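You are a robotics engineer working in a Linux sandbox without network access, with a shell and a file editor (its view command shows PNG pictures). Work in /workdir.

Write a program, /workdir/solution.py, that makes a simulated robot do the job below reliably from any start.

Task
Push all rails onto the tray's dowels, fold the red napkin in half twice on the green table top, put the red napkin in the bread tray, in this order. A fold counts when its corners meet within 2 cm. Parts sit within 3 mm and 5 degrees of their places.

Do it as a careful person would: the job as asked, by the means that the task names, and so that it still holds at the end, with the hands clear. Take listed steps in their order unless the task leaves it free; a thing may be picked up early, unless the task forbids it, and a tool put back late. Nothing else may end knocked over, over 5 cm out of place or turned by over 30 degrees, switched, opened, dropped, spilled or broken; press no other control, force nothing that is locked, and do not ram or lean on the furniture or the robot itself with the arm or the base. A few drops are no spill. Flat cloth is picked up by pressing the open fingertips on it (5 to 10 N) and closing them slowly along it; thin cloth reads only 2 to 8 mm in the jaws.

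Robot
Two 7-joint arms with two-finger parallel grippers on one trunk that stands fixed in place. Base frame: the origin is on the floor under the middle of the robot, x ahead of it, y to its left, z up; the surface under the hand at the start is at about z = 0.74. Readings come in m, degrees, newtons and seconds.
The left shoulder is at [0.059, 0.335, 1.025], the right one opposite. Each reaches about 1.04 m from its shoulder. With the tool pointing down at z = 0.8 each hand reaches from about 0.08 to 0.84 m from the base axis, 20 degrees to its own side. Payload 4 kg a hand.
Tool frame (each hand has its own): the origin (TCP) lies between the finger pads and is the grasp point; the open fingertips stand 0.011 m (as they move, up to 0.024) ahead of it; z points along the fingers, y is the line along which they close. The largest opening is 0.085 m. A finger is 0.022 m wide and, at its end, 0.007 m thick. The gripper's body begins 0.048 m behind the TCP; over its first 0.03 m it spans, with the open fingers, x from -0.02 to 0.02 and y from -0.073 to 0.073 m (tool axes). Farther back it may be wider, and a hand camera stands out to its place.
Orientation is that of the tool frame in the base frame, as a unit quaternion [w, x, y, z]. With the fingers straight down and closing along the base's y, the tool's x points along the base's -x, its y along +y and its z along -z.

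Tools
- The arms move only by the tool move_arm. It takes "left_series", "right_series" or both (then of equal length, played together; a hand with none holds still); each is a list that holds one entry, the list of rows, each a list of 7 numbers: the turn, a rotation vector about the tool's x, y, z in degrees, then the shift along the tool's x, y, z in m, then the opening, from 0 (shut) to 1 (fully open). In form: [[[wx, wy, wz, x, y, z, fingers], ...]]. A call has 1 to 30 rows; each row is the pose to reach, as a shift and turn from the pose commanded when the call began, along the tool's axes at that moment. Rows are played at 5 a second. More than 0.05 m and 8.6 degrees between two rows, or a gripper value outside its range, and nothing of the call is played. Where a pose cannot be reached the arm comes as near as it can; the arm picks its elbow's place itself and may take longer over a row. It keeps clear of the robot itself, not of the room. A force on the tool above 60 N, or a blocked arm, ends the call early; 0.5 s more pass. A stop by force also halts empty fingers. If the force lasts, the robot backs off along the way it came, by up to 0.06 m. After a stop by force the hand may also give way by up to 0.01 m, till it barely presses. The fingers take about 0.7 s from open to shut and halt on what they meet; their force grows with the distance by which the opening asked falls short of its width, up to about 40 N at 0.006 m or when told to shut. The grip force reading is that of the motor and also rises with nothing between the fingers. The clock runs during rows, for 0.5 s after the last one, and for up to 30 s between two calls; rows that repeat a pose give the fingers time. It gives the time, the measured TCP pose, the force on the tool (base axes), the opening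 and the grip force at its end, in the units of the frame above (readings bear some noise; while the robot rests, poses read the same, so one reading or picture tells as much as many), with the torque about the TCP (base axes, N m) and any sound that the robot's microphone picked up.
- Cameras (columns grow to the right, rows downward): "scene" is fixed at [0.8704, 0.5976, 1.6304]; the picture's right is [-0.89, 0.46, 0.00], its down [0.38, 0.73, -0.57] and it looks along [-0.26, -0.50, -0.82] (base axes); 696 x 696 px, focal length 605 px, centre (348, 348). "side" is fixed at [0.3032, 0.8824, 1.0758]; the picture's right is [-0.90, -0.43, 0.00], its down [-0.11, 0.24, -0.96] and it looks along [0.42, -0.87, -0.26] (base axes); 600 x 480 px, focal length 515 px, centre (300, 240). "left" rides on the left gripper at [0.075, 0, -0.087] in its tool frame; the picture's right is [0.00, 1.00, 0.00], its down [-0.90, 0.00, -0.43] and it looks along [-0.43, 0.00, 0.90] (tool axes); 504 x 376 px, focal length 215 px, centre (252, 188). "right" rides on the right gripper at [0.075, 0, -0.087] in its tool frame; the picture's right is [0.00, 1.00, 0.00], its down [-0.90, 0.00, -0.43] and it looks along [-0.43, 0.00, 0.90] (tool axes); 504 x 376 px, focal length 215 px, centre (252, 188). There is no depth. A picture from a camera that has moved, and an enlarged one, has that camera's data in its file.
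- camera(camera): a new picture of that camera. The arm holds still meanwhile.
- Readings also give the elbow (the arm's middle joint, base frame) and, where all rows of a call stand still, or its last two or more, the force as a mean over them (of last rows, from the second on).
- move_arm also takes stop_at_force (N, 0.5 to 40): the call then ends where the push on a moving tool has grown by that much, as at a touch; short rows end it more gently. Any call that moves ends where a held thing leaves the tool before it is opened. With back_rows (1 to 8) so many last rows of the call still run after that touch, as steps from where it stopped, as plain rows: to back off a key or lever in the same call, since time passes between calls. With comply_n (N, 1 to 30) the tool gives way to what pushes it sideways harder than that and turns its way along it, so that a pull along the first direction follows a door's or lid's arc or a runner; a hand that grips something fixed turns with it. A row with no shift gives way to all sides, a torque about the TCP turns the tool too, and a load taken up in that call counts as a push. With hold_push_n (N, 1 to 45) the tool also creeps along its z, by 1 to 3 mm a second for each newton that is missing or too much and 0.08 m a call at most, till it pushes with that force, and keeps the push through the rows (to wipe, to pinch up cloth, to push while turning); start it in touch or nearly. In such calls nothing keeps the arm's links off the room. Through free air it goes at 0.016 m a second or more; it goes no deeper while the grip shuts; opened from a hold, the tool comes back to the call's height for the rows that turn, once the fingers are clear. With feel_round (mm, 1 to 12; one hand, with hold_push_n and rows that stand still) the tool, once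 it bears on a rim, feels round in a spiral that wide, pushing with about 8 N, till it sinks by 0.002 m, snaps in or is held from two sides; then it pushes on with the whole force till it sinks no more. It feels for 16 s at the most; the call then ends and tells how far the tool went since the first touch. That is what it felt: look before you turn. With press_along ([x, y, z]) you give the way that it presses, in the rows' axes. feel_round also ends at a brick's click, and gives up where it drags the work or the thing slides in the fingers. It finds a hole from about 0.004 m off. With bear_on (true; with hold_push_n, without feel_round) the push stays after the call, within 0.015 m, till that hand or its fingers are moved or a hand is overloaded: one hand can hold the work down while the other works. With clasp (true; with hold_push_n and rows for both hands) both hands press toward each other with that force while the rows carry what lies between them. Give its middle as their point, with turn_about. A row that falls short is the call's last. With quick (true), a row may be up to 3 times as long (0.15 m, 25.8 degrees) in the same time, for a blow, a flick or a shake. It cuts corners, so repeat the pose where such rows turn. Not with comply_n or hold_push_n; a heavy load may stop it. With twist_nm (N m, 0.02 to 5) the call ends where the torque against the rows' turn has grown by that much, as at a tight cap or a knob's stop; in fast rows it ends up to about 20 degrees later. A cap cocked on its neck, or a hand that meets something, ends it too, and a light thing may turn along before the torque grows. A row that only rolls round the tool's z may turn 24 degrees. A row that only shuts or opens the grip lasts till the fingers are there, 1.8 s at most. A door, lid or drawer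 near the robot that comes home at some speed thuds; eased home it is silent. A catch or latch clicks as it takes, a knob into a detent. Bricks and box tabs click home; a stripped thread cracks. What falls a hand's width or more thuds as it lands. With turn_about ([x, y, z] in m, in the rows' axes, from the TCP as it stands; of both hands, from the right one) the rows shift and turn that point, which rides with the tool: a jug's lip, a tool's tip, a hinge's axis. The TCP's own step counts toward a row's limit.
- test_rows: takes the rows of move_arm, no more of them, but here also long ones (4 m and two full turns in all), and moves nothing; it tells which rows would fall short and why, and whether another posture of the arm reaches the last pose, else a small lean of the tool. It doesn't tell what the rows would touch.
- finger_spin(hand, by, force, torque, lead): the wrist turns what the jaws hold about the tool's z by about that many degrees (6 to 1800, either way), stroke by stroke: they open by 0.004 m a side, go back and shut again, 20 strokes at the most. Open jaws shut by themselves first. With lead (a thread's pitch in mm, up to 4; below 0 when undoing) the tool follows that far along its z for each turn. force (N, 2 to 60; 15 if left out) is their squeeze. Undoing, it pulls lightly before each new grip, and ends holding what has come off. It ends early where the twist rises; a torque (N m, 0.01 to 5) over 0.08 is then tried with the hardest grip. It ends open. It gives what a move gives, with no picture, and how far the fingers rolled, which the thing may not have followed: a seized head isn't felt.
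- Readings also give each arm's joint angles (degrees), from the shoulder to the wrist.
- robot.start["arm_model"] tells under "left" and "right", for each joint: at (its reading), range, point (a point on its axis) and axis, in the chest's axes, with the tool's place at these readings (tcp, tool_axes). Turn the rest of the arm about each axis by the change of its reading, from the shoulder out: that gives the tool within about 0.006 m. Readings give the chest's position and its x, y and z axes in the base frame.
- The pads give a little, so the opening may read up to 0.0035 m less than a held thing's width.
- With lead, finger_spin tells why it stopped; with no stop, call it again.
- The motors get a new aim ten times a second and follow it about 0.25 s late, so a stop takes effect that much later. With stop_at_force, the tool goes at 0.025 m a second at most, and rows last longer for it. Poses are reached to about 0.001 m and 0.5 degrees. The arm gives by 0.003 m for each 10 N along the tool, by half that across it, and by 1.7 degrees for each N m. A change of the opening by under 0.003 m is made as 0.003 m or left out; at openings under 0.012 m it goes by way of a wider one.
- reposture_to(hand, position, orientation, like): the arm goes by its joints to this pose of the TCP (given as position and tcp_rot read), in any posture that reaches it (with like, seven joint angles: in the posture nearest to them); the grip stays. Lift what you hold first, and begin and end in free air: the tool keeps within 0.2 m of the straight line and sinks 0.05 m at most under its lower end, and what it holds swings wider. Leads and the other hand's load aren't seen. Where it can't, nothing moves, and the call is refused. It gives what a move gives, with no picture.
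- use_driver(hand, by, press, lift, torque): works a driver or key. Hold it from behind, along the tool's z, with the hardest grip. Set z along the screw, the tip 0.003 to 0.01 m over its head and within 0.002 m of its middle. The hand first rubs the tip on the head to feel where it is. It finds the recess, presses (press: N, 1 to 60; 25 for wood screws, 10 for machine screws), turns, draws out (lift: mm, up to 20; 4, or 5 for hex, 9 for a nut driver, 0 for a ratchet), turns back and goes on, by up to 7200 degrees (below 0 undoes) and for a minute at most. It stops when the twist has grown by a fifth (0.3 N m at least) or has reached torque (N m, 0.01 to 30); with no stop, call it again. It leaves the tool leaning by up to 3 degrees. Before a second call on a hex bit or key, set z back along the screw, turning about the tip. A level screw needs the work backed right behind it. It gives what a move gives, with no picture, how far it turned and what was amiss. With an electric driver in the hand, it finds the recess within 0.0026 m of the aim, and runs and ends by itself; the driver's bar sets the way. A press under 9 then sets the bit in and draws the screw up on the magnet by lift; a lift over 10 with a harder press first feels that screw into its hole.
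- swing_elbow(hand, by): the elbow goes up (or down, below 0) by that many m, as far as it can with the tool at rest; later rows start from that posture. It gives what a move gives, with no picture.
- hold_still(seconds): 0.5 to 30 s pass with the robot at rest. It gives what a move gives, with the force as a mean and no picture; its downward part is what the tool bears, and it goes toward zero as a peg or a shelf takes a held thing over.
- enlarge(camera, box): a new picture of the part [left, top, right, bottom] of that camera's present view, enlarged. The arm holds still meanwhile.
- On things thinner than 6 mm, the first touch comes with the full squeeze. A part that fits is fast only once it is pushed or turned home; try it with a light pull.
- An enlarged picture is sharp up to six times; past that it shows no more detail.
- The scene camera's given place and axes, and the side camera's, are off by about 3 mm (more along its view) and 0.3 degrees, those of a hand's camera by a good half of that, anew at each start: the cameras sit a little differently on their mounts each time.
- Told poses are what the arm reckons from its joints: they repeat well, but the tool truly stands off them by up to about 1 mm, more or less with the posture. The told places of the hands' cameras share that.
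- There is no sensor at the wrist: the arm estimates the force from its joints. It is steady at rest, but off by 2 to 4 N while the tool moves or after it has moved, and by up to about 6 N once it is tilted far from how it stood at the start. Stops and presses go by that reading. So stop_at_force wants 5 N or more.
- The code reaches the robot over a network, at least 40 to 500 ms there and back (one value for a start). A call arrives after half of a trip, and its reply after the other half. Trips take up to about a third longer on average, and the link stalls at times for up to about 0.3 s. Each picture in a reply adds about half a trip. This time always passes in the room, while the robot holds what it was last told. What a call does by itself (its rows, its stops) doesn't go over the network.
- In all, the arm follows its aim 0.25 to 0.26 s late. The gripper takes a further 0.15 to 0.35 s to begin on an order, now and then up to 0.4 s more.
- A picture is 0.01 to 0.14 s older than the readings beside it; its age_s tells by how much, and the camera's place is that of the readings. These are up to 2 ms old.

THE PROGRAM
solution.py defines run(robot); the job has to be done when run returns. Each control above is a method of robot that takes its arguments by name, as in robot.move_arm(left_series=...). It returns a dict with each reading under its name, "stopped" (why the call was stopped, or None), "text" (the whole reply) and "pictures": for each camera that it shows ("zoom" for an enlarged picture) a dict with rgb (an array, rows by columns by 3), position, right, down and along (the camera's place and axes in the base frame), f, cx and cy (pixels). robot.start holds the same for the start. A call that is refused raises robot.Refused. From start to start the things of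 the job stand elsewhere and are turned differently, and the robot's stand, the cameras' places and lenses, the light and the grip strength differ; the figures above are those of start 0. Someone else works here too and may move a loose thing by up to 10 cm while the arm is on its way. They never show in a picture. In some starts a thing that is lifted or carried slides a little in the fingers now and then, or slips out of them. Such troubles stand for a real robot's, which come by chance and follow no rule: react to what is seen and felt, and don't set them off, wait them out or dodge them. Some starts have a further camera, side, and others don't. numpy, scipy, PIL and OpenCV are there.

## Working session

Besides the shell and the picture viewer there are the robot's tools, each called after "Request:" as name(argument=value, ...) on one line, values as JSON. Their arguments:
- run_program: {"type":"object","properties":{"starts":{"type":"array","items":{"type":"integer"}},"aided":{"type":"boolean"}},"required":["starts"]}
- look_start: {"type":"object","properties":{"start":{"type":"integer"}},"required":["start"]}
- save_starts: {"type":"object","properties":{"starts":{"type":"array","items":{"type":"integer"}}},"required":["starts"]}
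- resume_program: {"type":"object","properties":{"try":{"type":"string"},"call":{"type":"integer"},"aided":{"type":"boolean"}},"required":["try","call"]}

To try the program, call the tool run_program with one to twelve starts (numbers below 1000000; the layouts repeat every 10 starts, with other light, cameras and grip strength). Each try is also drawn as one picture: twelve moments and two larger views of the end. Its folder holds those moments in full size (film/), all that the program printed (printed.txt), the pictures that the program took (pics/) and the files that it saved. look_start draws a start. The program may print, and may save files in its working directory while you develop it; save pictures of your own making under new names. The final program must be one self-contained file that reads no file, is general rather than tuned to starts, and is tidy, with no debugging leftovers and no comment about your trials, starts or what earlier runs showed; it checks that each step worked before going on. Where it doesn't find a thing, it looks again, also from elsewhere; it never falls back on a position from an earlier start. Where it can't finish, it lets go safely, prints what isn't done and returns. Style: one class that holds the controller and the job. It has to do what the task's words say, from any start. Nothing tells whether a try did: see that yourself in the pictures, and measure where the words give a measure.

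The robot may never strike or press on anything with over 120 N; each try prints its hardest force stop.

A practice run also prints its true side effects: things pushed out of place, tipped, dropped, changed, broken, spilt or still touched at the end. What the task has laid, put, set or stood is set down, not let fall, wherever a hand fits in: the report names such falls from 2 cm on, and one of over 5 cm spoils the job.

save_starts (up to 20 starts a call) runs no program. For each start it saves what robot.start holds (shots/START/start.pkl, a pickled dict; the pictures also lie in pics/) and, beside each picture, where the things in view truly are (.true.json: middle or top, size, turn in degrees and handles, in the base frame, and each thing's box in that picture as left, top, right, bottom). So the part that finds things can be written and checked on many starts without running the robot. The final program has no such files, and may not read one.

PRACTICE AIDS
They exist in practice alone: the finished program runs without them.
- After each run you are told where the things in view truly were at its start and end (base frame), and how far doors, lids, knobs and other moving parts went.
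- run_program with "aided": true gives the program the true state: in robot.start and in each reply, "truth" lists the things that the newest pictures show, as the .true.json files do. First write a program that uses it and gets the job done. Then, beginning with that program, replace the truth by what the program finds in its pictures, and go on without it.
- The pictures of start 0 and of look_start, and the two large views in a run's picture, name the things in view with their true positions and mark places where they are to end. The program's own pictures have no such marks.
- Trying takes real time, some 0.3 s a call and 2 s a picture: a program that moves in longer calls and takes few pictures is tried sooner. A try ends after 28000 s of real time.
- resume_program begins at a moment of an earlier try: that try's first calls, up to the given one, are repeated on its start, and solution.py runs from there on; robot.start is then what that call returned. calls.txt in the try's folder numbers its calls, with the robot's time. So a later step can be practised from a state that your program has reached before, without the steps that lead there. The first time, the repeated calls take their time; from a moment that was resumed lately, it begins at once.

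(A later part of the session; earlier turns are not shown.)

View /tmp/m.png

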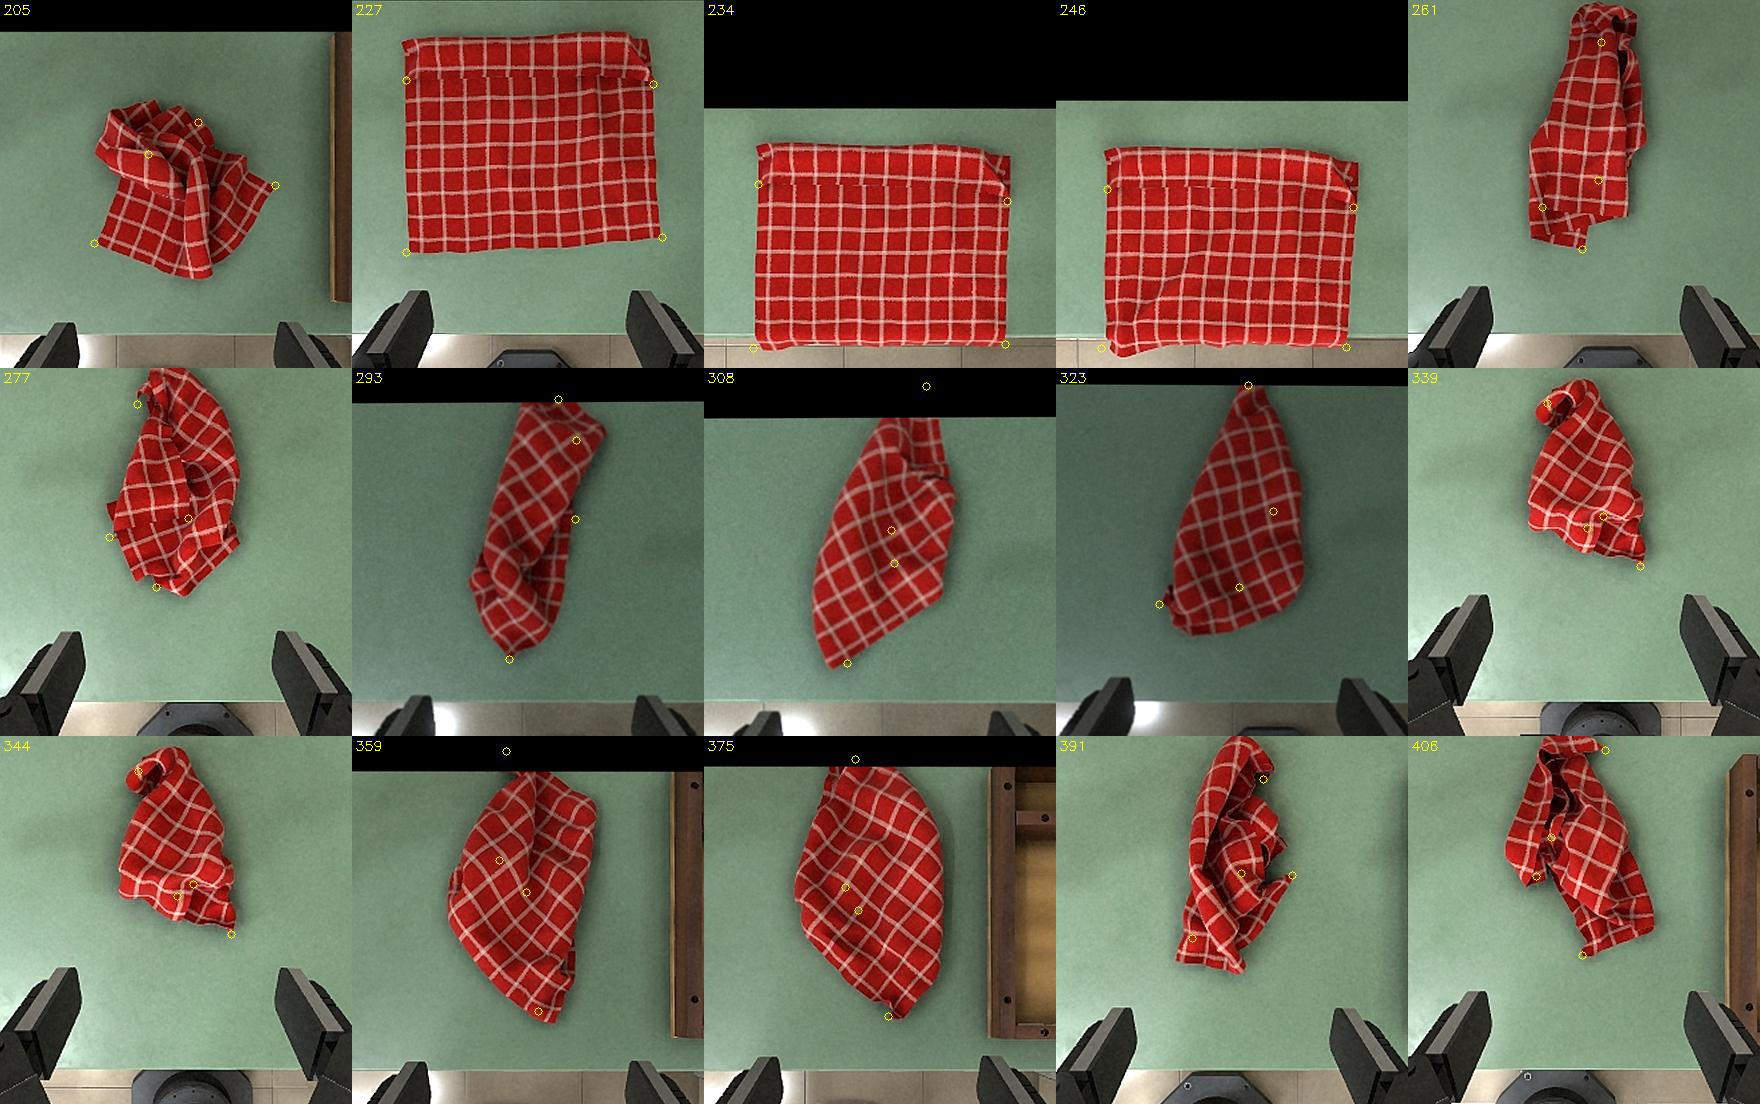

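```bash
cd /workdir && wc -l src/*.py && cat src/e_cloth.py
```

```text
  186 src/a_head.py
  113 src/b_motion.py
  241 src/c_vision.py
  534 src/d_rails.py
  398 src/e_cloth.py
   53 src/probe_base.py
    8 src/z_run.py
 1533 total

    # ------------------------------------------------------------------ seeing the napkin

    @staticmethod
    def cloth_at(view, points):
        """At a 2-D array of points: 1 where a view shows cloth, -1 where none, 0 where it is blind."""
        return sample(np.where(view["gripper"], 0, 2 * view["napkin"] - 1), project(view, points))

    def napkin_cover(self, views):
        """The cells of the map that the napkin covers."""
        cloth = morph(self.mapped(views, "napkin", 0.003) > 0, cv2.MORPH_OPEN, 2)
        return largest(cloth & morph(self.table, cv2.MORPH_DILATE, 25))

    def view_napkin(self):
        """A picture from straight above the napkin's near edge, and the cells that it covers."""
        for aside in (0.0, 0.0, -0.2, 0.0, 0.2, 0.0):
            if self.napkin is None:
                views = self.survey(aside)
            else:
                hand, other = HANDS if self.napkin[1] > 0.12 else HANDS[::-1]
                above = np.r_[min(self.napkin[0], 0.7) - 0.025, self.napkin[1], self.table_z + 0.25]
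                self.travel({hand: [self.rise(hand, 0.13), Way(above, tool(0, 25), 1.0)],
                             other: self.lookout(other)}, settle=1)
                views = [self.look(hand)]
            cover, expected = self.napkin_cover(views), self.napkin
            points = self.grid[cover]
            self.napkin = np.r_[points[:, 0].min(), points[:, 1].mean()] if len(points) > 1000 else None
            if (expected is not None and self.napkin is not None
                    and (np.abs(self.napkin - expected) < [0.035, 0.06]).all()):
                return views[0], cover
        raise Setback("the napkin is not in view")

    def measure_bench(self):
        """The frame in which the napkin is worked: on the table's near edge, clear of the tray."""
        self.travel({"left": self.lookout("left"),
                     "right": [self.rise("right", 0.13),
                               Way(np.array([0.49, 0.0, self.table_z + 0.25]), tool(0, 25), 1.0)]}, settle=1)
        view = self.look("right")
        x, y = np.meshgrid(np.arange(0.4, 0.65, 0.0005), np.arange(-0.1, 0.35, 0.005))
        green = sample(view["green"], project(view, np.stack([x, y, np.full_like(x, self.table_z)], -1)))
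        step = np.diff(cv2.blur(cv2.blur(green, (21, 1)), (21, 1)), axis=1)
        clear = step.max(1) > 0.04
        x, y = x[0, np.argmax(step, axis=1)][clear], y[clear, 0]
        if len(x) < 15:
            raise Setback("the table's edge cannot be made out")
        line = cv2.fitLine(np.float32(np.c_[x, y] * 1000), cv2.DIST_HUBER, 0, 0.01, 0.01).ravel()
        slope, y = line[0] / line[1], max(0.0, box_points(self.tray, *TRAY_SIZE[:2])[:, 1].max() + 0.21)
        self.bench = Pose(np.array([line[2] / 1000 + slope * (y - line[3] / 1000), y, self.table_z]),
                          turn(UP, -np.degrees(np.arctan(slope))))

    def fit_corner(self, view, point, inward, search):
        """The square corner near a point; `inward` is the heading of its bisector.

        Tells how well the outline fits, and how well the stripes of one of the napkin's own corners.
        """
        point = np.r_[point[:2], self.table_z + 0.002]
        for step, swing in ((search / 6, 4.0), (0.001, 1.5)):
            along, off = np.meshgrid(np.linspace(0.004, 0.036, 9), np.array([-3, -1.2, 1.2, 3]) * step)
            marks = np.stack([np.r_[along, off], np.r_[off, along], np.zeros((8, 9))], -1).reshape(-1, 3)
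            places = point + step * np.c_[np.indices((13, 13)).reshape(2, -1).T - 6, np.zeros(169)]
            headings = inward + swing * np.arange(-4, 5)
            cloth = self.cloth_at(view, np.vstack([places[:, None] + marks @ turn(UP, heading - 45).T
                                                   for heading in headings]))
            scores = (cloth * np.sign(marks[:, :2].min(1))).mean(1)
            best = int(np.argmax(scores))
            point, inward = places[best % 169], headings[best // 169]
        inside = np.stack([*np.meshgrid(*[np.arange(0.004, 0.046, 0.001)] * 2), np.zeros((42, 42))], -1)
        stripes = np.exp(-(wrap(inside[..., :2] - STRIPE, STRIPE_PITCH) / 0.003) ** 2).max(-1)
        redness = sample(view["redness"], project(view, point + inside @ turn(UP, inward - 45).T))
        pattern = cv2.matchTemplate(-redness, np.float32(stripes[3:-3, 3:-3]), cv2.TM_CCOEFF_NORMED).max()
        return Corner(point, inward, scores[best], pattern)

    def trace_outline(self, cover):
        """Points round the napkin; for each, the share of cloth about it and the heading to that cloth."""
        ring = max(cv2.findContours(cover.astype(np.uint8), cv2.RETR_EXTERNAL, cv2.CHAIN_APPROX_NONE)[0],
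                   key=len)[:, 0]
        kernel, offsets = disc(10) / disc(10).sum(), np.indices((21, 21)) - 10
        share, x, y = (cv2.filter2D(np.float32(cover), -1, kernel * weight)[ring[:, 1], ring[:, 0]]
                       for weight in (1, *offsets))
        points = self.grid[ring[:, 1], ring[:, 0]] + self.table_z * UP
        return points, share, np.degrees(np.arctan2(y, x))

    def own_corners(self, view, cover):
        """The napkin's own corners that lie flat and free, the clearest first."""
        points, share, inward = self.trace_outline(cover)
        tips, corners = [], []
        for i in np.argsort(share):
            if share[i] < 0.42 and all(np.linalg.norm(points[i] - tip) > 0.025 for tip in tips):
                tips.append(points[i])
                corners.append(self.fit_corner(view, points[i], inward[i], 0.012))
        return sorted((corner for corner in corners if corner.fit > 0.8 and corner.pattern > 0.4),
                      key=lambda corner: -corner.pattern)

    def edge_end(self, cover, corner):
        """The tip of the outline where an unbroken edge from a corner should end, or None."""
        points, share, inward = self.trace_outline(cover)
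        start, best = np.argmin(np.linalg.norm(points - corner.p, axis=1)), None
        for sense in (1, -1):
            walk = (start + sense * np.arange(0, len(points) // 2, 3)) % len(points)
            length = np.r_[0, np.cumsum(np.linalg.norm(np.diff(points[walk], axis=0), axis=1))]
            unbroken = np.maximum.accumulate(share[walk]) < 0.65
            for i in walk[unbroken & (length > 0.21) & (length < NAPKIN)]:
                if best is None or share[i] < share[best]:
                    best = i
        return None if best is None else Corner(points[best], inward[best])

    def extent(self, cover):
        """The smallest rectangle round the napkin: its corners, and its sides, the shorter first."""
        rectangle = cv2.minAreaRect(np.float32(self.grid[cover][:, :2]))
        return np.c_[cv2.boxPoints(rectangle), np.full(4, self.table_z)], np.sort(rectangle[1])

    def folded(self, cover):
        """Whether the napkin has the size and the shape that its folds so far should give it."""
        _, sides = self.extent(cover)
        excess = sides - NAPKIN * np.array([0.5, 1.0 / self.folds])
        return ((excess > -0.02).all() and (excess < [0.012, 0.02]).all()
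                and cover.sum() * CELL ** 2 > 0.87 * sides.prod())

    def next_hem(self, view, cover):
        """The left and right corner of the hem to be gripped next; None if it does not lie flat."""
        if self.folds == 0:
            corners = self.own_corners(view, cover) if cover.sum() * CELL ** 2 > 0.7 * NAPKIN ** 2 else []
            for left in corners:
                for right in corners:
                    heading = heading_of(left.p - right.p) - 90
                    if (abs(np.linalg.norm(left.p - right.p) - NAPKIN) < 0.012 and abs(heading) < 45
                            and abs(wrap(left.inward + 45 - heading)) < 15
                            and abs(wrap(right.inward - 45 - heading)) < 15):
                        return left.p, right.p
            return None
        box, sides = self.extent(cover)
        hems = [(a, b) for a in box for b in box if 0.01 < np.linalg.norm(a - b) < sides[0] + 0.04
                and hem_between(a, b).R[:, 0] @ (box.mean(0) - a) > 0.05]
        ends = max(hems, key=lambda ends: hem_between(*ends).R[:, 0] @ level(20))
        heading = heading_of(hem_between(*ends).R[:, 0])
        return tuple(self.fit_corner(view, end, heading - 45 * side, 0.012).p
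                     for end, side in zip(ends, (1, -1)))

    def check_cloth(self, hand, edge, inward):
        """Make sure, by a hand's camera, that the cloth still ends at these points."""
        inside, outside = self.cloth_at(self.look(hand), np.array([edge + 0.012 * inward,
                                                                   edge - 0.012 * inward])).mean(1)
        if inside < 0.2 or outside > -0.2:
            raise Setback("the napkin is no longer where it was seen")

    # ------------------------------------------------------------------ handling the napkin

    @staticmethod
    def hem_ways(frame, hold, places):
        """Ways for hands that hold a hem, through places: its x and z in a frame, lean, opening."""
        def way(grip, x, z, lean, opening=None):
            R = frame.R @ turn([0, -1, 0], lean) @ grip.R
            return Way(frame.p + frame.R @ (grip.p + [x, 0, z]) - TIP * R[:, 2], R, opening)

        return {hand: [way(grip, *place) for place in places] for hand, grip in hold.items()}

    def carry(self, frame, places, **options):
        """Move the held hem through places, and make sure that it is still held."""
        self.travel(self.hem_ways(frame, self.hold, places), **options)
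        if min(map(self.gap, self.hold)) < EMPTY:
            raise Setback("the napkin has " + SLIPPED)

    def release(self, frame, places, **options):
        paths, self.hold = self.hem_ways(frame, self.hold, places), {}
        self.play(paths, **options)
        self.napkin = frame.p[:2] + [places[0][0], 0]

    def touch(self, hands, depth):
        """Lower fingertips that are within `depth` of the cloth until they bear on it."""
        if not self.play({hand: [Way(self.aim[hand].p - (depth + 0.01) * UP)] for hand in hands},
                         step=0.005, stop_at_force=6):
            raise Setback("the fingers felt nothing under them")

    def pinch_pose(self, hand, corner):
        """The pose that pinches a corner across its bisector, leaning as little as reach allows."""
        heading = wrap(corner.inward + 180 + 10 * SIDE[hand]) - 10 * SIDE[hand]
        if abs(heading + 20 * SIDE[hand]) > 165:
            heading -= 180 * np.sign(heading)
        for lean in (0, 15, -15, 30, -30, 40, -40):
            R = tool(heading, lean)
            p = corner.p + 0.022 * level(corner.inward) - TIP * R[:, 2]
            if self.spare_reach(hand, p + 0.075 * UP, R) > 0:
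                return Pose(p, R)
        return None

    def pinch(self, hand, corner):
        """Press the open fingertips on a corner and close them slowly along the cloth."""
        p, R = self.pinch_pose(hand, corner)
        clear = 0.05 if self.on_tray(corner.p) and self.inside_tray(corner.p, 0.02) else 0.018
        self.travel({hand: [self.rise(hand, 0.11), Way(p + 0.075 * UP, R, 0.55)]}, settle=1)
        self.check_cloth(hand, corner.p[None], level(corner.inward))
        self.move(hand, p + clear * UP)
        self.touch([hand], clear)
        self.move(hand, opening=0.0, rows=10, hold_push_n=8, press_along=[*map(float, -R[2])])
        if self.gap(hand) < EMPTY:
            raise Setback("the pinch caught no cloth")

    def draw_in(self):
        """Hang the held hem before the table and draw the cloth in over the edge, which lays it flat."""
        self.carry(self.bench, [(-0.073, 0.32, 10), (-0.063, 0.25, 10), (0.047, 0.24, 15),
                                (0.147, 0.2, 20), (0.28, 0.11, 30)], step=0.035)

    def lay_out(self):
        """Lay the hanging napkin out at full length and let go of it."""
        if len(self.hold) == 2:
            self.draw_in()
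            end = (0.31, 0.02, 30)
        else:
            self.carry(self.bench, [(0.03, 0.44, 30), (0.2, 0.24, 30)], step=0.035)
            end = (0.36, 0.02, 40)
        self.carry(self.bench, [end], step=0.03)
        self.release(self.bench, [(*end, 0.5), (end[0] - 0.02, 0.1, end[2])], rows=3)
        self.napkin = self.bench.p[:2] + [0.04, 0]

    def spread(self, view, cover, attempt):
        """Hang the napkin from both ends of an edge, or failing that from one corner, and lay it out."""
        corners = self.own_corners(view, cover)
        pairs = sorted(((a, b) for a in corners for b in corners
                        if 0.12 < np.linalg.norm(a.p - b.p) < NAPKIN + 0.012),
                       key=lambda pair: -np.linalg.norm(pair[0].p - pair[1].p))
        pairs += [(corner, self.edge_end(cover, corner)) for corner in corners]
        plans = [dict(zip(HANDS, sorted(pair, key=lambda corner: -corner.p[1])))
                 for pair in pairs if pair[1] is not None and attempt % 3 != 2]
        points, share, inward = self.trace_outline(cover)
        for corner in corners + [Corner(points[i], inward[i]) for i in np.argsort(share)]:
            plans.append({HANDS[int(corner.p[1] < 0)]: corner})
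        plan = next((plan for plan in plans if all(self.pinch_pose(*item) for item in plan.items())), None)
        if plan is None:
            raise Setback("the napkin lies out of reach")
        self.travel({hand: self.lookout(hand) for hand in HANDS})
        for hand in sorted(plan, reverse=True):
            self.pinch(hand, plan[hand])
        self.hold = {hand: Pose(np.array([0.02, 0.1 * SIDE[hand], 0]), tool(135 * SIDE[hand])) for hand in plan}
        self.play({hand: [Way(self.aim[hand].p + 0.12 * UP)] for hand in plan}, step=0.04)
        if len(plan) == 2:
            self.carry(self.bench, [(0.04, 0.34, 0)], step=0.04, settle=1)
            self.play({hand: [Way(self.aim[hand].p + 0.052 * SIDE[hand] * self.bench.R[:, 1])]
                       for hand in HANDS}, step=0.005, stop_at_force=6)
            self.aim = {hand: self.pose(hand) for hand in HANDS}
            width = np.linalg.norm(self.aim["left"].p - self.aim["right"].p) - 0.014
            for hand, grip in self.hold.items():
                grip.p[1] = SIDE[hand] * width / 2
        self.lay_out()

    def drag(self, hem, goal):
        """Press on the napkin and slide it until its hem is at a goal."""
        angle = wrap(heading_of(goal.R[:, 0]) - heading_of(hem.R[:, 0]))
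        if self.folds == 0:
            presses, opening = {hand: [0.06, 0.12 * SIDE[hand], 0] for hand in HANDS}, 0.5
        else:
            presses, opening = {HANDS[int(hem.p[1] < 0.03)]: [NAPKIN / 2 / self.folds, 0, 0]}, 1.0
        R, places = tool(-angle / 2, 20), {hand: hem.p + hem.R @ presses[hand] for hand in presses}
        self.travel({hand: [self.rise(hand, 0.1), Way(places[hand] + 0.08 * UP, R, opening)]
                     if hand in presses else self.lookout(hand) for hand in HANDS}, settle=1)
        self.play({hand: [Way(place + 0.04 * UP)] for hand, place in places.items()})
        self.touch(presses, 0.03)
        paths = {}
        for hand in presses:
            start = self.aim[hand].p - 0.002 * UP
            end = np.r_[compose(goal, compose(inverse(hem), self.aim[hand])).p[:2], start[2]]
            pivot = end + 0.05 * goal.R[:, 0] * (abs(angle) > 15)
            paths[hand] = [Way(start), *(Way(pivot, turn(UP, part) @ R) for part in np.linspace(
                0, angle, int(abs(angle) / 8) + 2)[int(abs(angle) <= 15):]), Way(end), Way()]
        self.play(paths, step=0.015)
        self.play({hand: [Way(self.aim[hand].p + 0.07 * UP)] for hand in presses})
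        self.napkin = goal.p[:2]

    def scoop(self, hem, width, grips, splay):
        """Grip an overhanging hem by its faces: one finger lifts it, the other closes on it from above.

        `grips` gives each hand's place along the hem.
        """
        def jaws(x, z, opening):
            """The place that puts the lower fingertip at x and z."""
            across, back = opening * JAW / 2, 0.013 * opening ** 2
            return x + (across + back) * np.sqrt(0.5), z + (across - back) * np.sqrt(0.5), 45, opening

        middle = compose(inverse(self.bench), hem).p[1]
        hold = {hand: Pose(np.array([0, middle + y, 0]), tool(90 * SIDE[hand], -splay))
                for hand, y in grips.items()}
        paths = self.hem_ways(self.bench, hold, [jaws(-0.04, 0.06, 0.9), jaws(-0.035, -0.034, 0.9)])
        self.travel({hand: [self.rise(hand, 0.11), *paths[hand]] if hand in hold else self.lookout(hand)
                     for hand in HANDS}, settle=1)
        for hand in hold:
            side = [[x, SIDE[hand] * width / 2, 0.003] for x in np.linspace(0.04, 0.08, 5)]
            self.check_cloth(hand, hem.p + side @ hem.R.T, -SIDE[hand] * hem.R[:, 1])
        self.play(self.hem_ways(self.bench, hold, [jaws(-0.005, -0.034, 0.9), jaws(-0.005, 0.001, 0.9)]),
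                  step=0.012, settle=1)
        self.play(self.hem_ways(self.bench, hold, [jaws(-0.005, 0.001, opening)
                                                   for opening in np.linspace(0.75, 0, 6)]), settle=1)
        if min(map(self.gap, hold)) < 2 * EMPTY:
            raise Setback("the jaws did not close on the hem")
        frame = compose(inverse(hem), self.bench)
        self.hold = {hand: compose(frame, Pose(grip.p - [0.005, 0, 0], grip.R)) for hand, grip in hold.items()}
        self.carry(hem, [(0.0, 0.04, 45)], step=0.02)

    def fold(self, hem, width):
        """Hang the napkin from a hem, lay its lower half down and bring the hem onto the lower edge.

        The last places follow the line on which the upper layer hangs slack and drags nothing.
        """
        splay = 13 if self.folds else -150 * self.bench.p[1]
        self.scoop(hem, width, {hand: SIDE[hand] * (width / 2 - 0.024) for hand in HANDS}, splay)
        self.carry(self.bench, [(0.017, 0.2, 25), (-0.033, 0.32, 10)], step=0.04)
        self.draw_in()
        lower = compose(self.bench, Pose(np.array([0.05, 0, 0]), np.eye(3)))
        self.carry(lower, [(0.125, 0.15, 30), (0.065, 0.095, 35)], step=0.025, settle=1)
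        corners = [self.fit_corner(self.look(hand), lower.p + SIDE[hand] * width / 2 * lower.R[:, 1],
                                   heading_of(lower.R[:, 0]) - 45 * SIDE[hand], 0.036) for hand in HANDS]
        if (min(corner.fit for corner in corners) < 0.5
                or abs(np.linalg.norm(corners[0].p - corners[1].p) - width) > 0.02):
            raise Setback("the lower edge does not lie flat")
        lower = hem_between(*(np.r_[corner.p[:2], self.table_z] for corner in corners))
        low = 0.019 if self.folds else 0.016
        self.carry(lower, [(0.05, 0.078, 45), (0.016, 0.042, 45), (0.004, low, 45)], step=0.015, settle=1)
        self.release(lower, [(0.004, low, 45, 0.17)] * 3 + [(-0.036, low + 0.012, 45), (-0.041, 0.1, 45)],
                     step=0.015)
        self.folds += 1

    def compartment(self):
        """The frame on the floor of the napkin's compartment, its x away from the robot."""
        return Pose(self.tray.p + self.tray.R @ [TRAY_INSIDE, 0, TRAY_SIZE[2] / 2],
                    turn(UP, wrap(heading_of(self.tray.R[:, 0]), 180)))

    def inside_tray(self, points, margin):
        frame = self.compartment()
        return (np.abs((points - frame.p) @ frame.R)[..., :2] < np.add([0.111, 0.116], margin)).all(-1)

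    def lay_packet(self, frame):
        """Lay the hanging, folded napkin down about a frame's origin and let go of it."""
        self.carry(frame, [(0.062, 0.2, 15), (0.062, 0.15, 15)], step=0.04, settle=1)
        self.carry(frame, [(0.017, 0.11, 20), (-0.073, 0.018, 32)], step=0.02, settle=1)
        self.release(frame, [(-0.073, 0.018, 32, 0.25)] * 3 + [(-0.11, 0.078, 32)], step=0.015)

    def put_in_tray(self, hem, width):
        self.scoop(hem, width, {"right": 0.02}, 0)
        self.carry(hem, [(0.08, 0.21, 15)], step=0.035)
        for _ in range(3):
            frame = self.compartment()
            self.carry(frame, [(0.062, 0.2, 15)], step=0.04, settle=1)
            view = self.look("right")
            if not self.track_tray([view], 0.02):
                self.find_tray([view, self.look("scene")])
            if np.linalg.norm(self.compartment().p - frame.p) < 0.01:
                return self.lay_packet(self.compartment())
        raise Setback("the tray cannot be made out")

    def let_go_of_napkin(self):
        """Lay down cloth that is still held, and open and raise the hands."""
        self.aim = {hand: self.pose(hand) for hand in HANDS}
        self.hold = {hand: grip for hand, grip in self.hold.items() if self.gap(hand) >= EMPTY}
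        if self.hold and min(self.aim[hand].p[2] for hand in self.hold) > self.table_z + 0.08:
            for hand in set(HANDS) - set(self.hold):
                self.travel({hand: self.lookout(hand)})
            if self.folds == 2:
                self.lay_packet(compose(self.bench, Pose(np.array([0.13, 0, 0]), np.eye(3))))
            else:
                self.lay_out()
        self.hold = {}
        low = [hand for hand in HANDS if self.aim[hand].p[2] < self.table_z + 0.08]
        if low:
            self.play({hand: [Way(self.aim[hand].p + 0.003 * UP, opening=max(self.opening[hand], 0.4)),
                              Way(self.aim[hand].p + 0.003 * UP - 0.04 * self.aim[hand].R[:, 2] * [1.4, 1.4, 0.4])]
                       for hand in low}, step=0.015, rows=3)

    def fold_and_place_napkin(self):
        """Look at the napkin and do what its state calls for, until it lies folded in the tray."""
        spreads = drags = 0
        for _ in range(36):
            try:
                self.let_go_of_napkin()
                if self.bench is None:
                    self.view_tray()
                    self.measure_bench()
                view, cover = self.view_napkin()
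                if self.folds == 2 and self.inside_tray(self.grid[cover], 0.02).mean() > 0.95:
                    return
                if self.folds and not self.folded(cover):
                    print("The fold has not held; the napkin is spread again.")
                    self.folds = 0
                ends = self.next_hem(view, cover)
                if ends is None:
                    spreads += 1
                    self.spread(view, cover, spreads - 1)
                    continue
                ends = [np.r_[end[:2], self.table_z] for end in ends]
                hem, width = hem_between(*ends), np.linalg.norm(ends[0] - ends[1])
                goal = compose(self.bench, Pose(np.array([-OVERHANG, 0, 0]), np.eye(3)))
                off = (np.array(ends) - goal.p) @ goal.R
                if np.abs(off[:, 0]).max() > 0.005 + 0.001 * drags or abs(off[:, 1].mean()) > 0.02:
                    drags += 1
                    self.drag(hem, goal)
                    continue
                drags = 0
                (self.fold if self.folds < 2 else self.put_in_tray)(hem, width)
            except Setback as setback:
                print("Once more:", setback)
        raise Setback("the napkin does not lie folded in the tray")
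```

```bash
cd /workdir && cat src/a_head.py src/b_motion.py src/z_run.py
```

```text
"""Build the bread tray, fold the napkin twice and lay it in the tray."""
from collections import namedtuple

import cv2
import numpy as np
from scipy.spatial.transform import Rotation

Pose = namedtuple("Pose", "p R")
Way = namedtuple("Way", "p R opening", defaults=(None, None, None))
Rail = namedtuple("Rail", "kind pose standing")
Box = namedtuple("Box", "size inside outside middle", defaults=(np.zeros(3),))
Corner = namedtuple("Corner", "p inward fit pattern", defaults=(0.0, 0.0))

HANDS = ("left", "right")
SIDE = {"left": 1.0, "right": -1.0}
UP = np.array([0.0, 0.0, 1.0])
SLIPPED = "left the tool"

# The robot (m).
SHOULDER = {hand: np.array([0.059, 0.335 * SIDE[hand], 1.025]) for hand in HANDS}
WRIST = 0.31            # from the TCP back to the wrist
REACH = 0.712           # from the shoulder to the wrist, the elbow still bent
JAW = 0.085
TIP = 0.0245            # from the TCP to the shut fingertips

# The parts (m). The tray's x runs along it, toward the end with the divider.
RAIL_SIZE = {"short": np.array([0.234, 0.016, 0.03]), "long": np.array([0.328, 0.016, 0.03])}
RAIL_HOLE = {"short": 0.085, "long": 0.12}
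TRAY_SIZE = np.array([0.33, 0.27, 0.01])
TRAY_TOP = 0.012
DOWEL = 0.024
SLOTS = {
    "far": ("short", 0.156, 0.0),
    "divider": ("short", 0.085, 0.0),
    "near": ("short", -0.156, 0.0),
    "right": ("long", 0.0, -0.126),
    "left": ("long", 0.0, 0.126),
}
TRAY_INSIDE = -0.035    # the middle of the napkin's compartment, along the tray
RAIL_LEAN = 30.0        # degrees; the hand's camera then looks about straight down

# The napkin (m). A hem's frame lies in the middle of an edge, its x pointing into the cloth.
NAPKIN = 0.325
STRIPE = 0.009          # from an edge to the first stripe
STRIPE_PITCH = 0.0307
OVERHANG = 0.028        # how far a hem stands out over the table's edge to be gripped
EMPTY = 0.0005          # jaws that read less hold no cloth

# The map of the table: rows along x, columns along y.
MAP_ORIGIN = np.array([0.3, -1.0])
MAP_SHAPE = (440, 1000)
CELL = 0.002


class Setback(Exception):
    """A step did not work; it may be tried again."""


def unit(v):
    return np.asarray(v, float) / max(np.linalg.norm(v), 1e-9)


def wrap(angle, period=360.0):
    return (angle + period / 2) % period - period / 2


def level(heading):
    """The level unit vector with this heading."""
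    return np.array([np.cos(np.radians(heading)), np.sin(np.radians(heading)), 0.0])


def heading_of(v):
    return float(np.degrees(np.arctan2(v[1], v[0])))


def turn(axis, degrees):
    return Rotation.from_rotvec(np.asarray(axis, float) * degrees, degrees=True).as_matrix()


def rotvec(R):
    return Rotation.from_matrix(R).as_rotvec(degrees=True)


def tool(heading, lean=0.0, toward=None):
    """A tool that points down, its camera on the side of `heading`, its tip leaning `toward`."""
    toward = heading if toward is None else toward
    return turn(level(toward - 90), lean) @ turn(UP, heading) @ np.diag([1.0, -1.0, -1.0])


def swing_and_heading(R):
    """A tool's orientation as its tilt from straight down (rotation vector) and its heading."""
    axis = np.cross(-UP, R[:, 2])
    swing = unit(axis) * np.degrees(np.arctan2(np.linalg.norm(axis), -R[2, 2]))
    return swing, heading_of(turn(swing, -1) @ R[:, 0])


def compose(a, b):
    return Pose(a.p + a.R @ b.p, a.R @ b.R)


def inverse(a):
    return Pose(-a.R.T @ a.p, a.R.T)


def hem_between(left, right):
    """The frame of the hem between two corners."""
    return Pose((left + right) / 2, turn(UP, heading_of(left - right) - 90))


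def project(view, points):
    """Pixel places (the first pixel's middle is at 0, 0) of points in the base frame."""
    d = np.asarray(points, float) - view["position"]
    depth = np.maximum(d @ view["along"], 1e-3)
    return np.stack([view["cx"] - 0.5 + view["f"] * (d @ view["right"]) / depth,
                     view["cy"] - 0.5 + view["f"] * (d @ view["down"]) / depth], -1)


def sample(image, uv):
    """An image's values at a 2-D array of pixel places; zero outside it."""
    uv = np.clip(uv, -1e4, 1e4).astype(np.float32)
    return cv2.remap(np.asarray(image, np.float32), uv[..., 0], uv[..., 1], cv2.INTER_LINEAR)


def disc(radius):
    return cv2.getStructuringElement(cv2.MORPH_ELLIPSE, (2 * int(radius) + 1,) * 2)


def morph(mask, operation, radius):
    return cv2.morphologyEx(mask.astype(np.uint8), operation, disc(radius)) > 0


def largest(mask):
    """The largest connected part of a mask."""
    count, labels, stats, _ = cv2.connectedComponentsWithStats(mask.astype(np.uint8))
    return labels == 1 + np.argmax(stats[1:, cv2.CC_STAT_AREA]) if count > 1 else mask > 0


def cells(points):
    """Map places (column, row) of points in the base frame."""
    return ((np.asarray(points)[..., :2] - MAP_ORIGIN) / CELL)[..., ::-1]


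def box_points(pose, length, width):
    """The four corners of a level rectangle."""
    signs = np.array([[1, 1, 0], [1, -1, 0], [-1, -1, 0], [-1, 1, 0]])
    return pose.p + (signs * [length / 2, width / 2, 0]) @ pose.R.T


def footprint(pose, length, width):
    mask = np.zeros(MAP_SHAPE, np.uint8)
    cv2.fillConvexPoly(mask, np.round(cells(box_points(pose, length, width))).astype(np.int32), 1)
    return mask > 0


def silhouette(view, pose, size):
    """The pixels that a box covers."""
    corners = np.vstack([box_points(pose, *size[:2]) + side * size[2] / 2 * pose.R[:, 2]
                         for side in (-1, 1)])
    hull = cv2.convexHull(np.round(np.clip(project(view, corners), -1e4, 1e4)).astype(np.int32))
    return cv2.fillConvexPoly(np.zeros(view["rgb"].shape[:2], np.uint8), hull, 1) > 0


class Job:
    """The controller and the job."""

    def __init__(self, robot):
        self.robot = robot
        self.now = robot.start
        self.aim = {hand: self.pose(hand) for hand in HANDS}
        self.opening = {hand: min(1.0, self.gap(hand) / JAW) for hand in HANDS}
        self.table_z = 0.74
        self.table = np.zeros(MAP_SHAPE, bool)
        self.table_colour = {}
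        self.mount = {}
        self.calibrated = set()
        self.tray = None
        self.tray_home = None
        self.seated = []
        self.carried = None
        self.bench = None
        self.napkin = None
        self.folds = 0
        self.hold = {}
        rows, columns = np.indices(MAP_SHAPE)
        self.grid = np.stack([MAP_ORIGIN[0] + rows * CELL, MAP_ORIGIN[1] + columns * CELL,
                              np.zeros(MAP_SHAPE)], -1)

    # ------------------------------------------------------------------ motion

    def pose(self, hand):
        w, x, y, z = self.now[hand + "_tcp_rot"]
        return Pose(np.array(self.now[hand + "_position"], float),
                    Rotation.from_quat([x, y, z, w]).as_matrix())

    def gap(self, hand):
        return self.now[hand + "_finger_gap"]

    @staticmethod
    def spare_reach(hand, p, R):
        """How much farther from the shoulder the wrist could be at this pose."""
        return REACH - np.linalg.norm(p - WRIST * R[:, 2] - SHOULDER[hand], axis=-1)

    def plan(self, paths, step, rows):
        """Poses and openings, row by row, along each hand's ways. The wrist never winds up."""
        state, plans = {}, {hand: [] for hand in paths}
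        for hand in paths:
            swing, heading = swing_and_heading(self.aim[hand].R)
            wrist = -SIDE[hand] * self.now[hand + "_joint angles"][6]
            state[hand] = np.r_[self.aim[hand].p, swing, wrist + wrap(heading - wrist),
                                self.opening[hand]]
        for leg in range(max(len(ways) for ways in paths.values())):
            goals, count = {}, rows
            for hand, ways in paths.items():
                way = ways[leg] if leg < len(ways) else Way()
                goal = goals[hand] = state[hand].copy()
                if way.p is not None:
                    goal[:3] = way.p
                if way.R is not None:
                    goal[3:6], goal[6] = swing_and_heading(way.R)
                if way.opening is not None:
                    goal[7] = way.opening
                change = goal - state[hand]
                angle = np.linalg.norm(change[3:6]) + abs(change[6])
                count = max(count, int(np.ceil(np.linalg.norm(change[:3]) / step - 1e-6)),
                            int(np.ceil(angle / 8.4 - 1e-6)))
            for hand in paths:
                for s in np.linspace(state[hand], goals[hand], count + 1)[1:]:
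                    plans[hand].append((Pose(s[:3], turn(s[3:6], 1) @ tool(s[6])), s[7]))
            state = goals
        return plans

    def play(self, paths, step=0.045, rows=1, settle=0, **options):
        """Move hands through their ways together. True if `stop_at_force` met something."""
        plans = {hand: plan + plan[-1:] * settle
                 for hand, plan in self.plan(paths, step, rows).items()}
        while any(plans.values()):
            series = {hand: [[*map(float, rotvec(self.aim[hand].R.T @ pose.R)),
                              *map(float, self.aim[hand].R.T @ (pose.p - self.aim[hand].p)),
                              float(np.clip(opening, 0, 1))] for pose, opening in plan[:30]]
                      for hand, plan in plans.items()}
            count = min(next((i for i, row in enumerate(part) if np.linalg.norm(row[:3]) > 170),
                             len(part)) for part in series.values())
            try:
                self.now = self.robot.move_arm(
                    **{hand + "_series": [part[:count]] for hand, part in series.items()}, **options)
            except self.robot.Refused as refusal:
                raise Setback(str(refusal)) from None
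            stopped, short = self.now["stopped"], "out of reach" in self.now["text"]
            for hand, plan in plans.items():
                self.aim[hand], self.opening[hand] = plan[count - 1]
                if stopped or short or "hold_push_n" in options:
                    self.aim[hand] = self.pose(hand)
                del plan[:count]
            if stopped and "stop_at_force" in options and "as much as was asked" in stopped:
                return True
            if stopped and ("feel_round" not in options or SLIPPED in stopped):
                raise Setback(stopped)
            if short:
                break
        return False

    def move(self, hand, p=None, R=None, opening=None, **options):
        return self.play({hand: [Way(p, R, opening)]}, **options)

    def shift(self, hand, by, **options):
        return self.move(hand, self.aim[hand].p + by, **options)

    def travel(self, paths, **options):
        """Move through free air and make sure that the hands arrive."""
        for _ in range(3):
            self.play(paths, **options)
            short = {}
            for hand, ways in paths.items():
                goal = Pose(*(next((way[i] for way in ways[::-1] if way[i] is not None),
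                                   self.aim[hand][i]) for i in (0, 1)))
                there = self.pose(hand)
                if (np.linalg.norm(there.p - goal.p) > 0.004
                        or np.linalg.norm(rotvec(there.R.T @ goal.R)) > 1.5):
                    self.aim[hand] = there
                    short[hand] = [Way(*goal)]
            if not short:
                return
            paths = short
        raise Setback("the %s hand does not get to its place" % " and ".join(paths))

    def trim(self, hand, goal, tolerance=0.0004):
        """Bring the measured pose onto the goal, in free air."""
        for _ in range(3):
            there, aim = self.pose(hand), self.aim[hand]
            if (np.linalg.norm((goal.p - there.p) * [1, 1, 0.4]) < tolerance
                    and np.linalg.norm(rotvec(there.R.T @ goal.R)) < 0.25):
                return
            self.move(hand, aim.p + goal.p - there.p, goal.R @ there.R.T @ aim.R,
                      step=0.02, settle=1)

    def rise(self, hand, height):
        """The way straight up to a height above the table, if the hand is lower."""
        p = self.aim[hand].p
        return Way(np.r_[p[:2], max(p[2], self.table_z + height)])

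    def run(self):
        self.build_tray()
        self.fold_and_place_napkin()


def run(robot):
    Job(robot).run()
```

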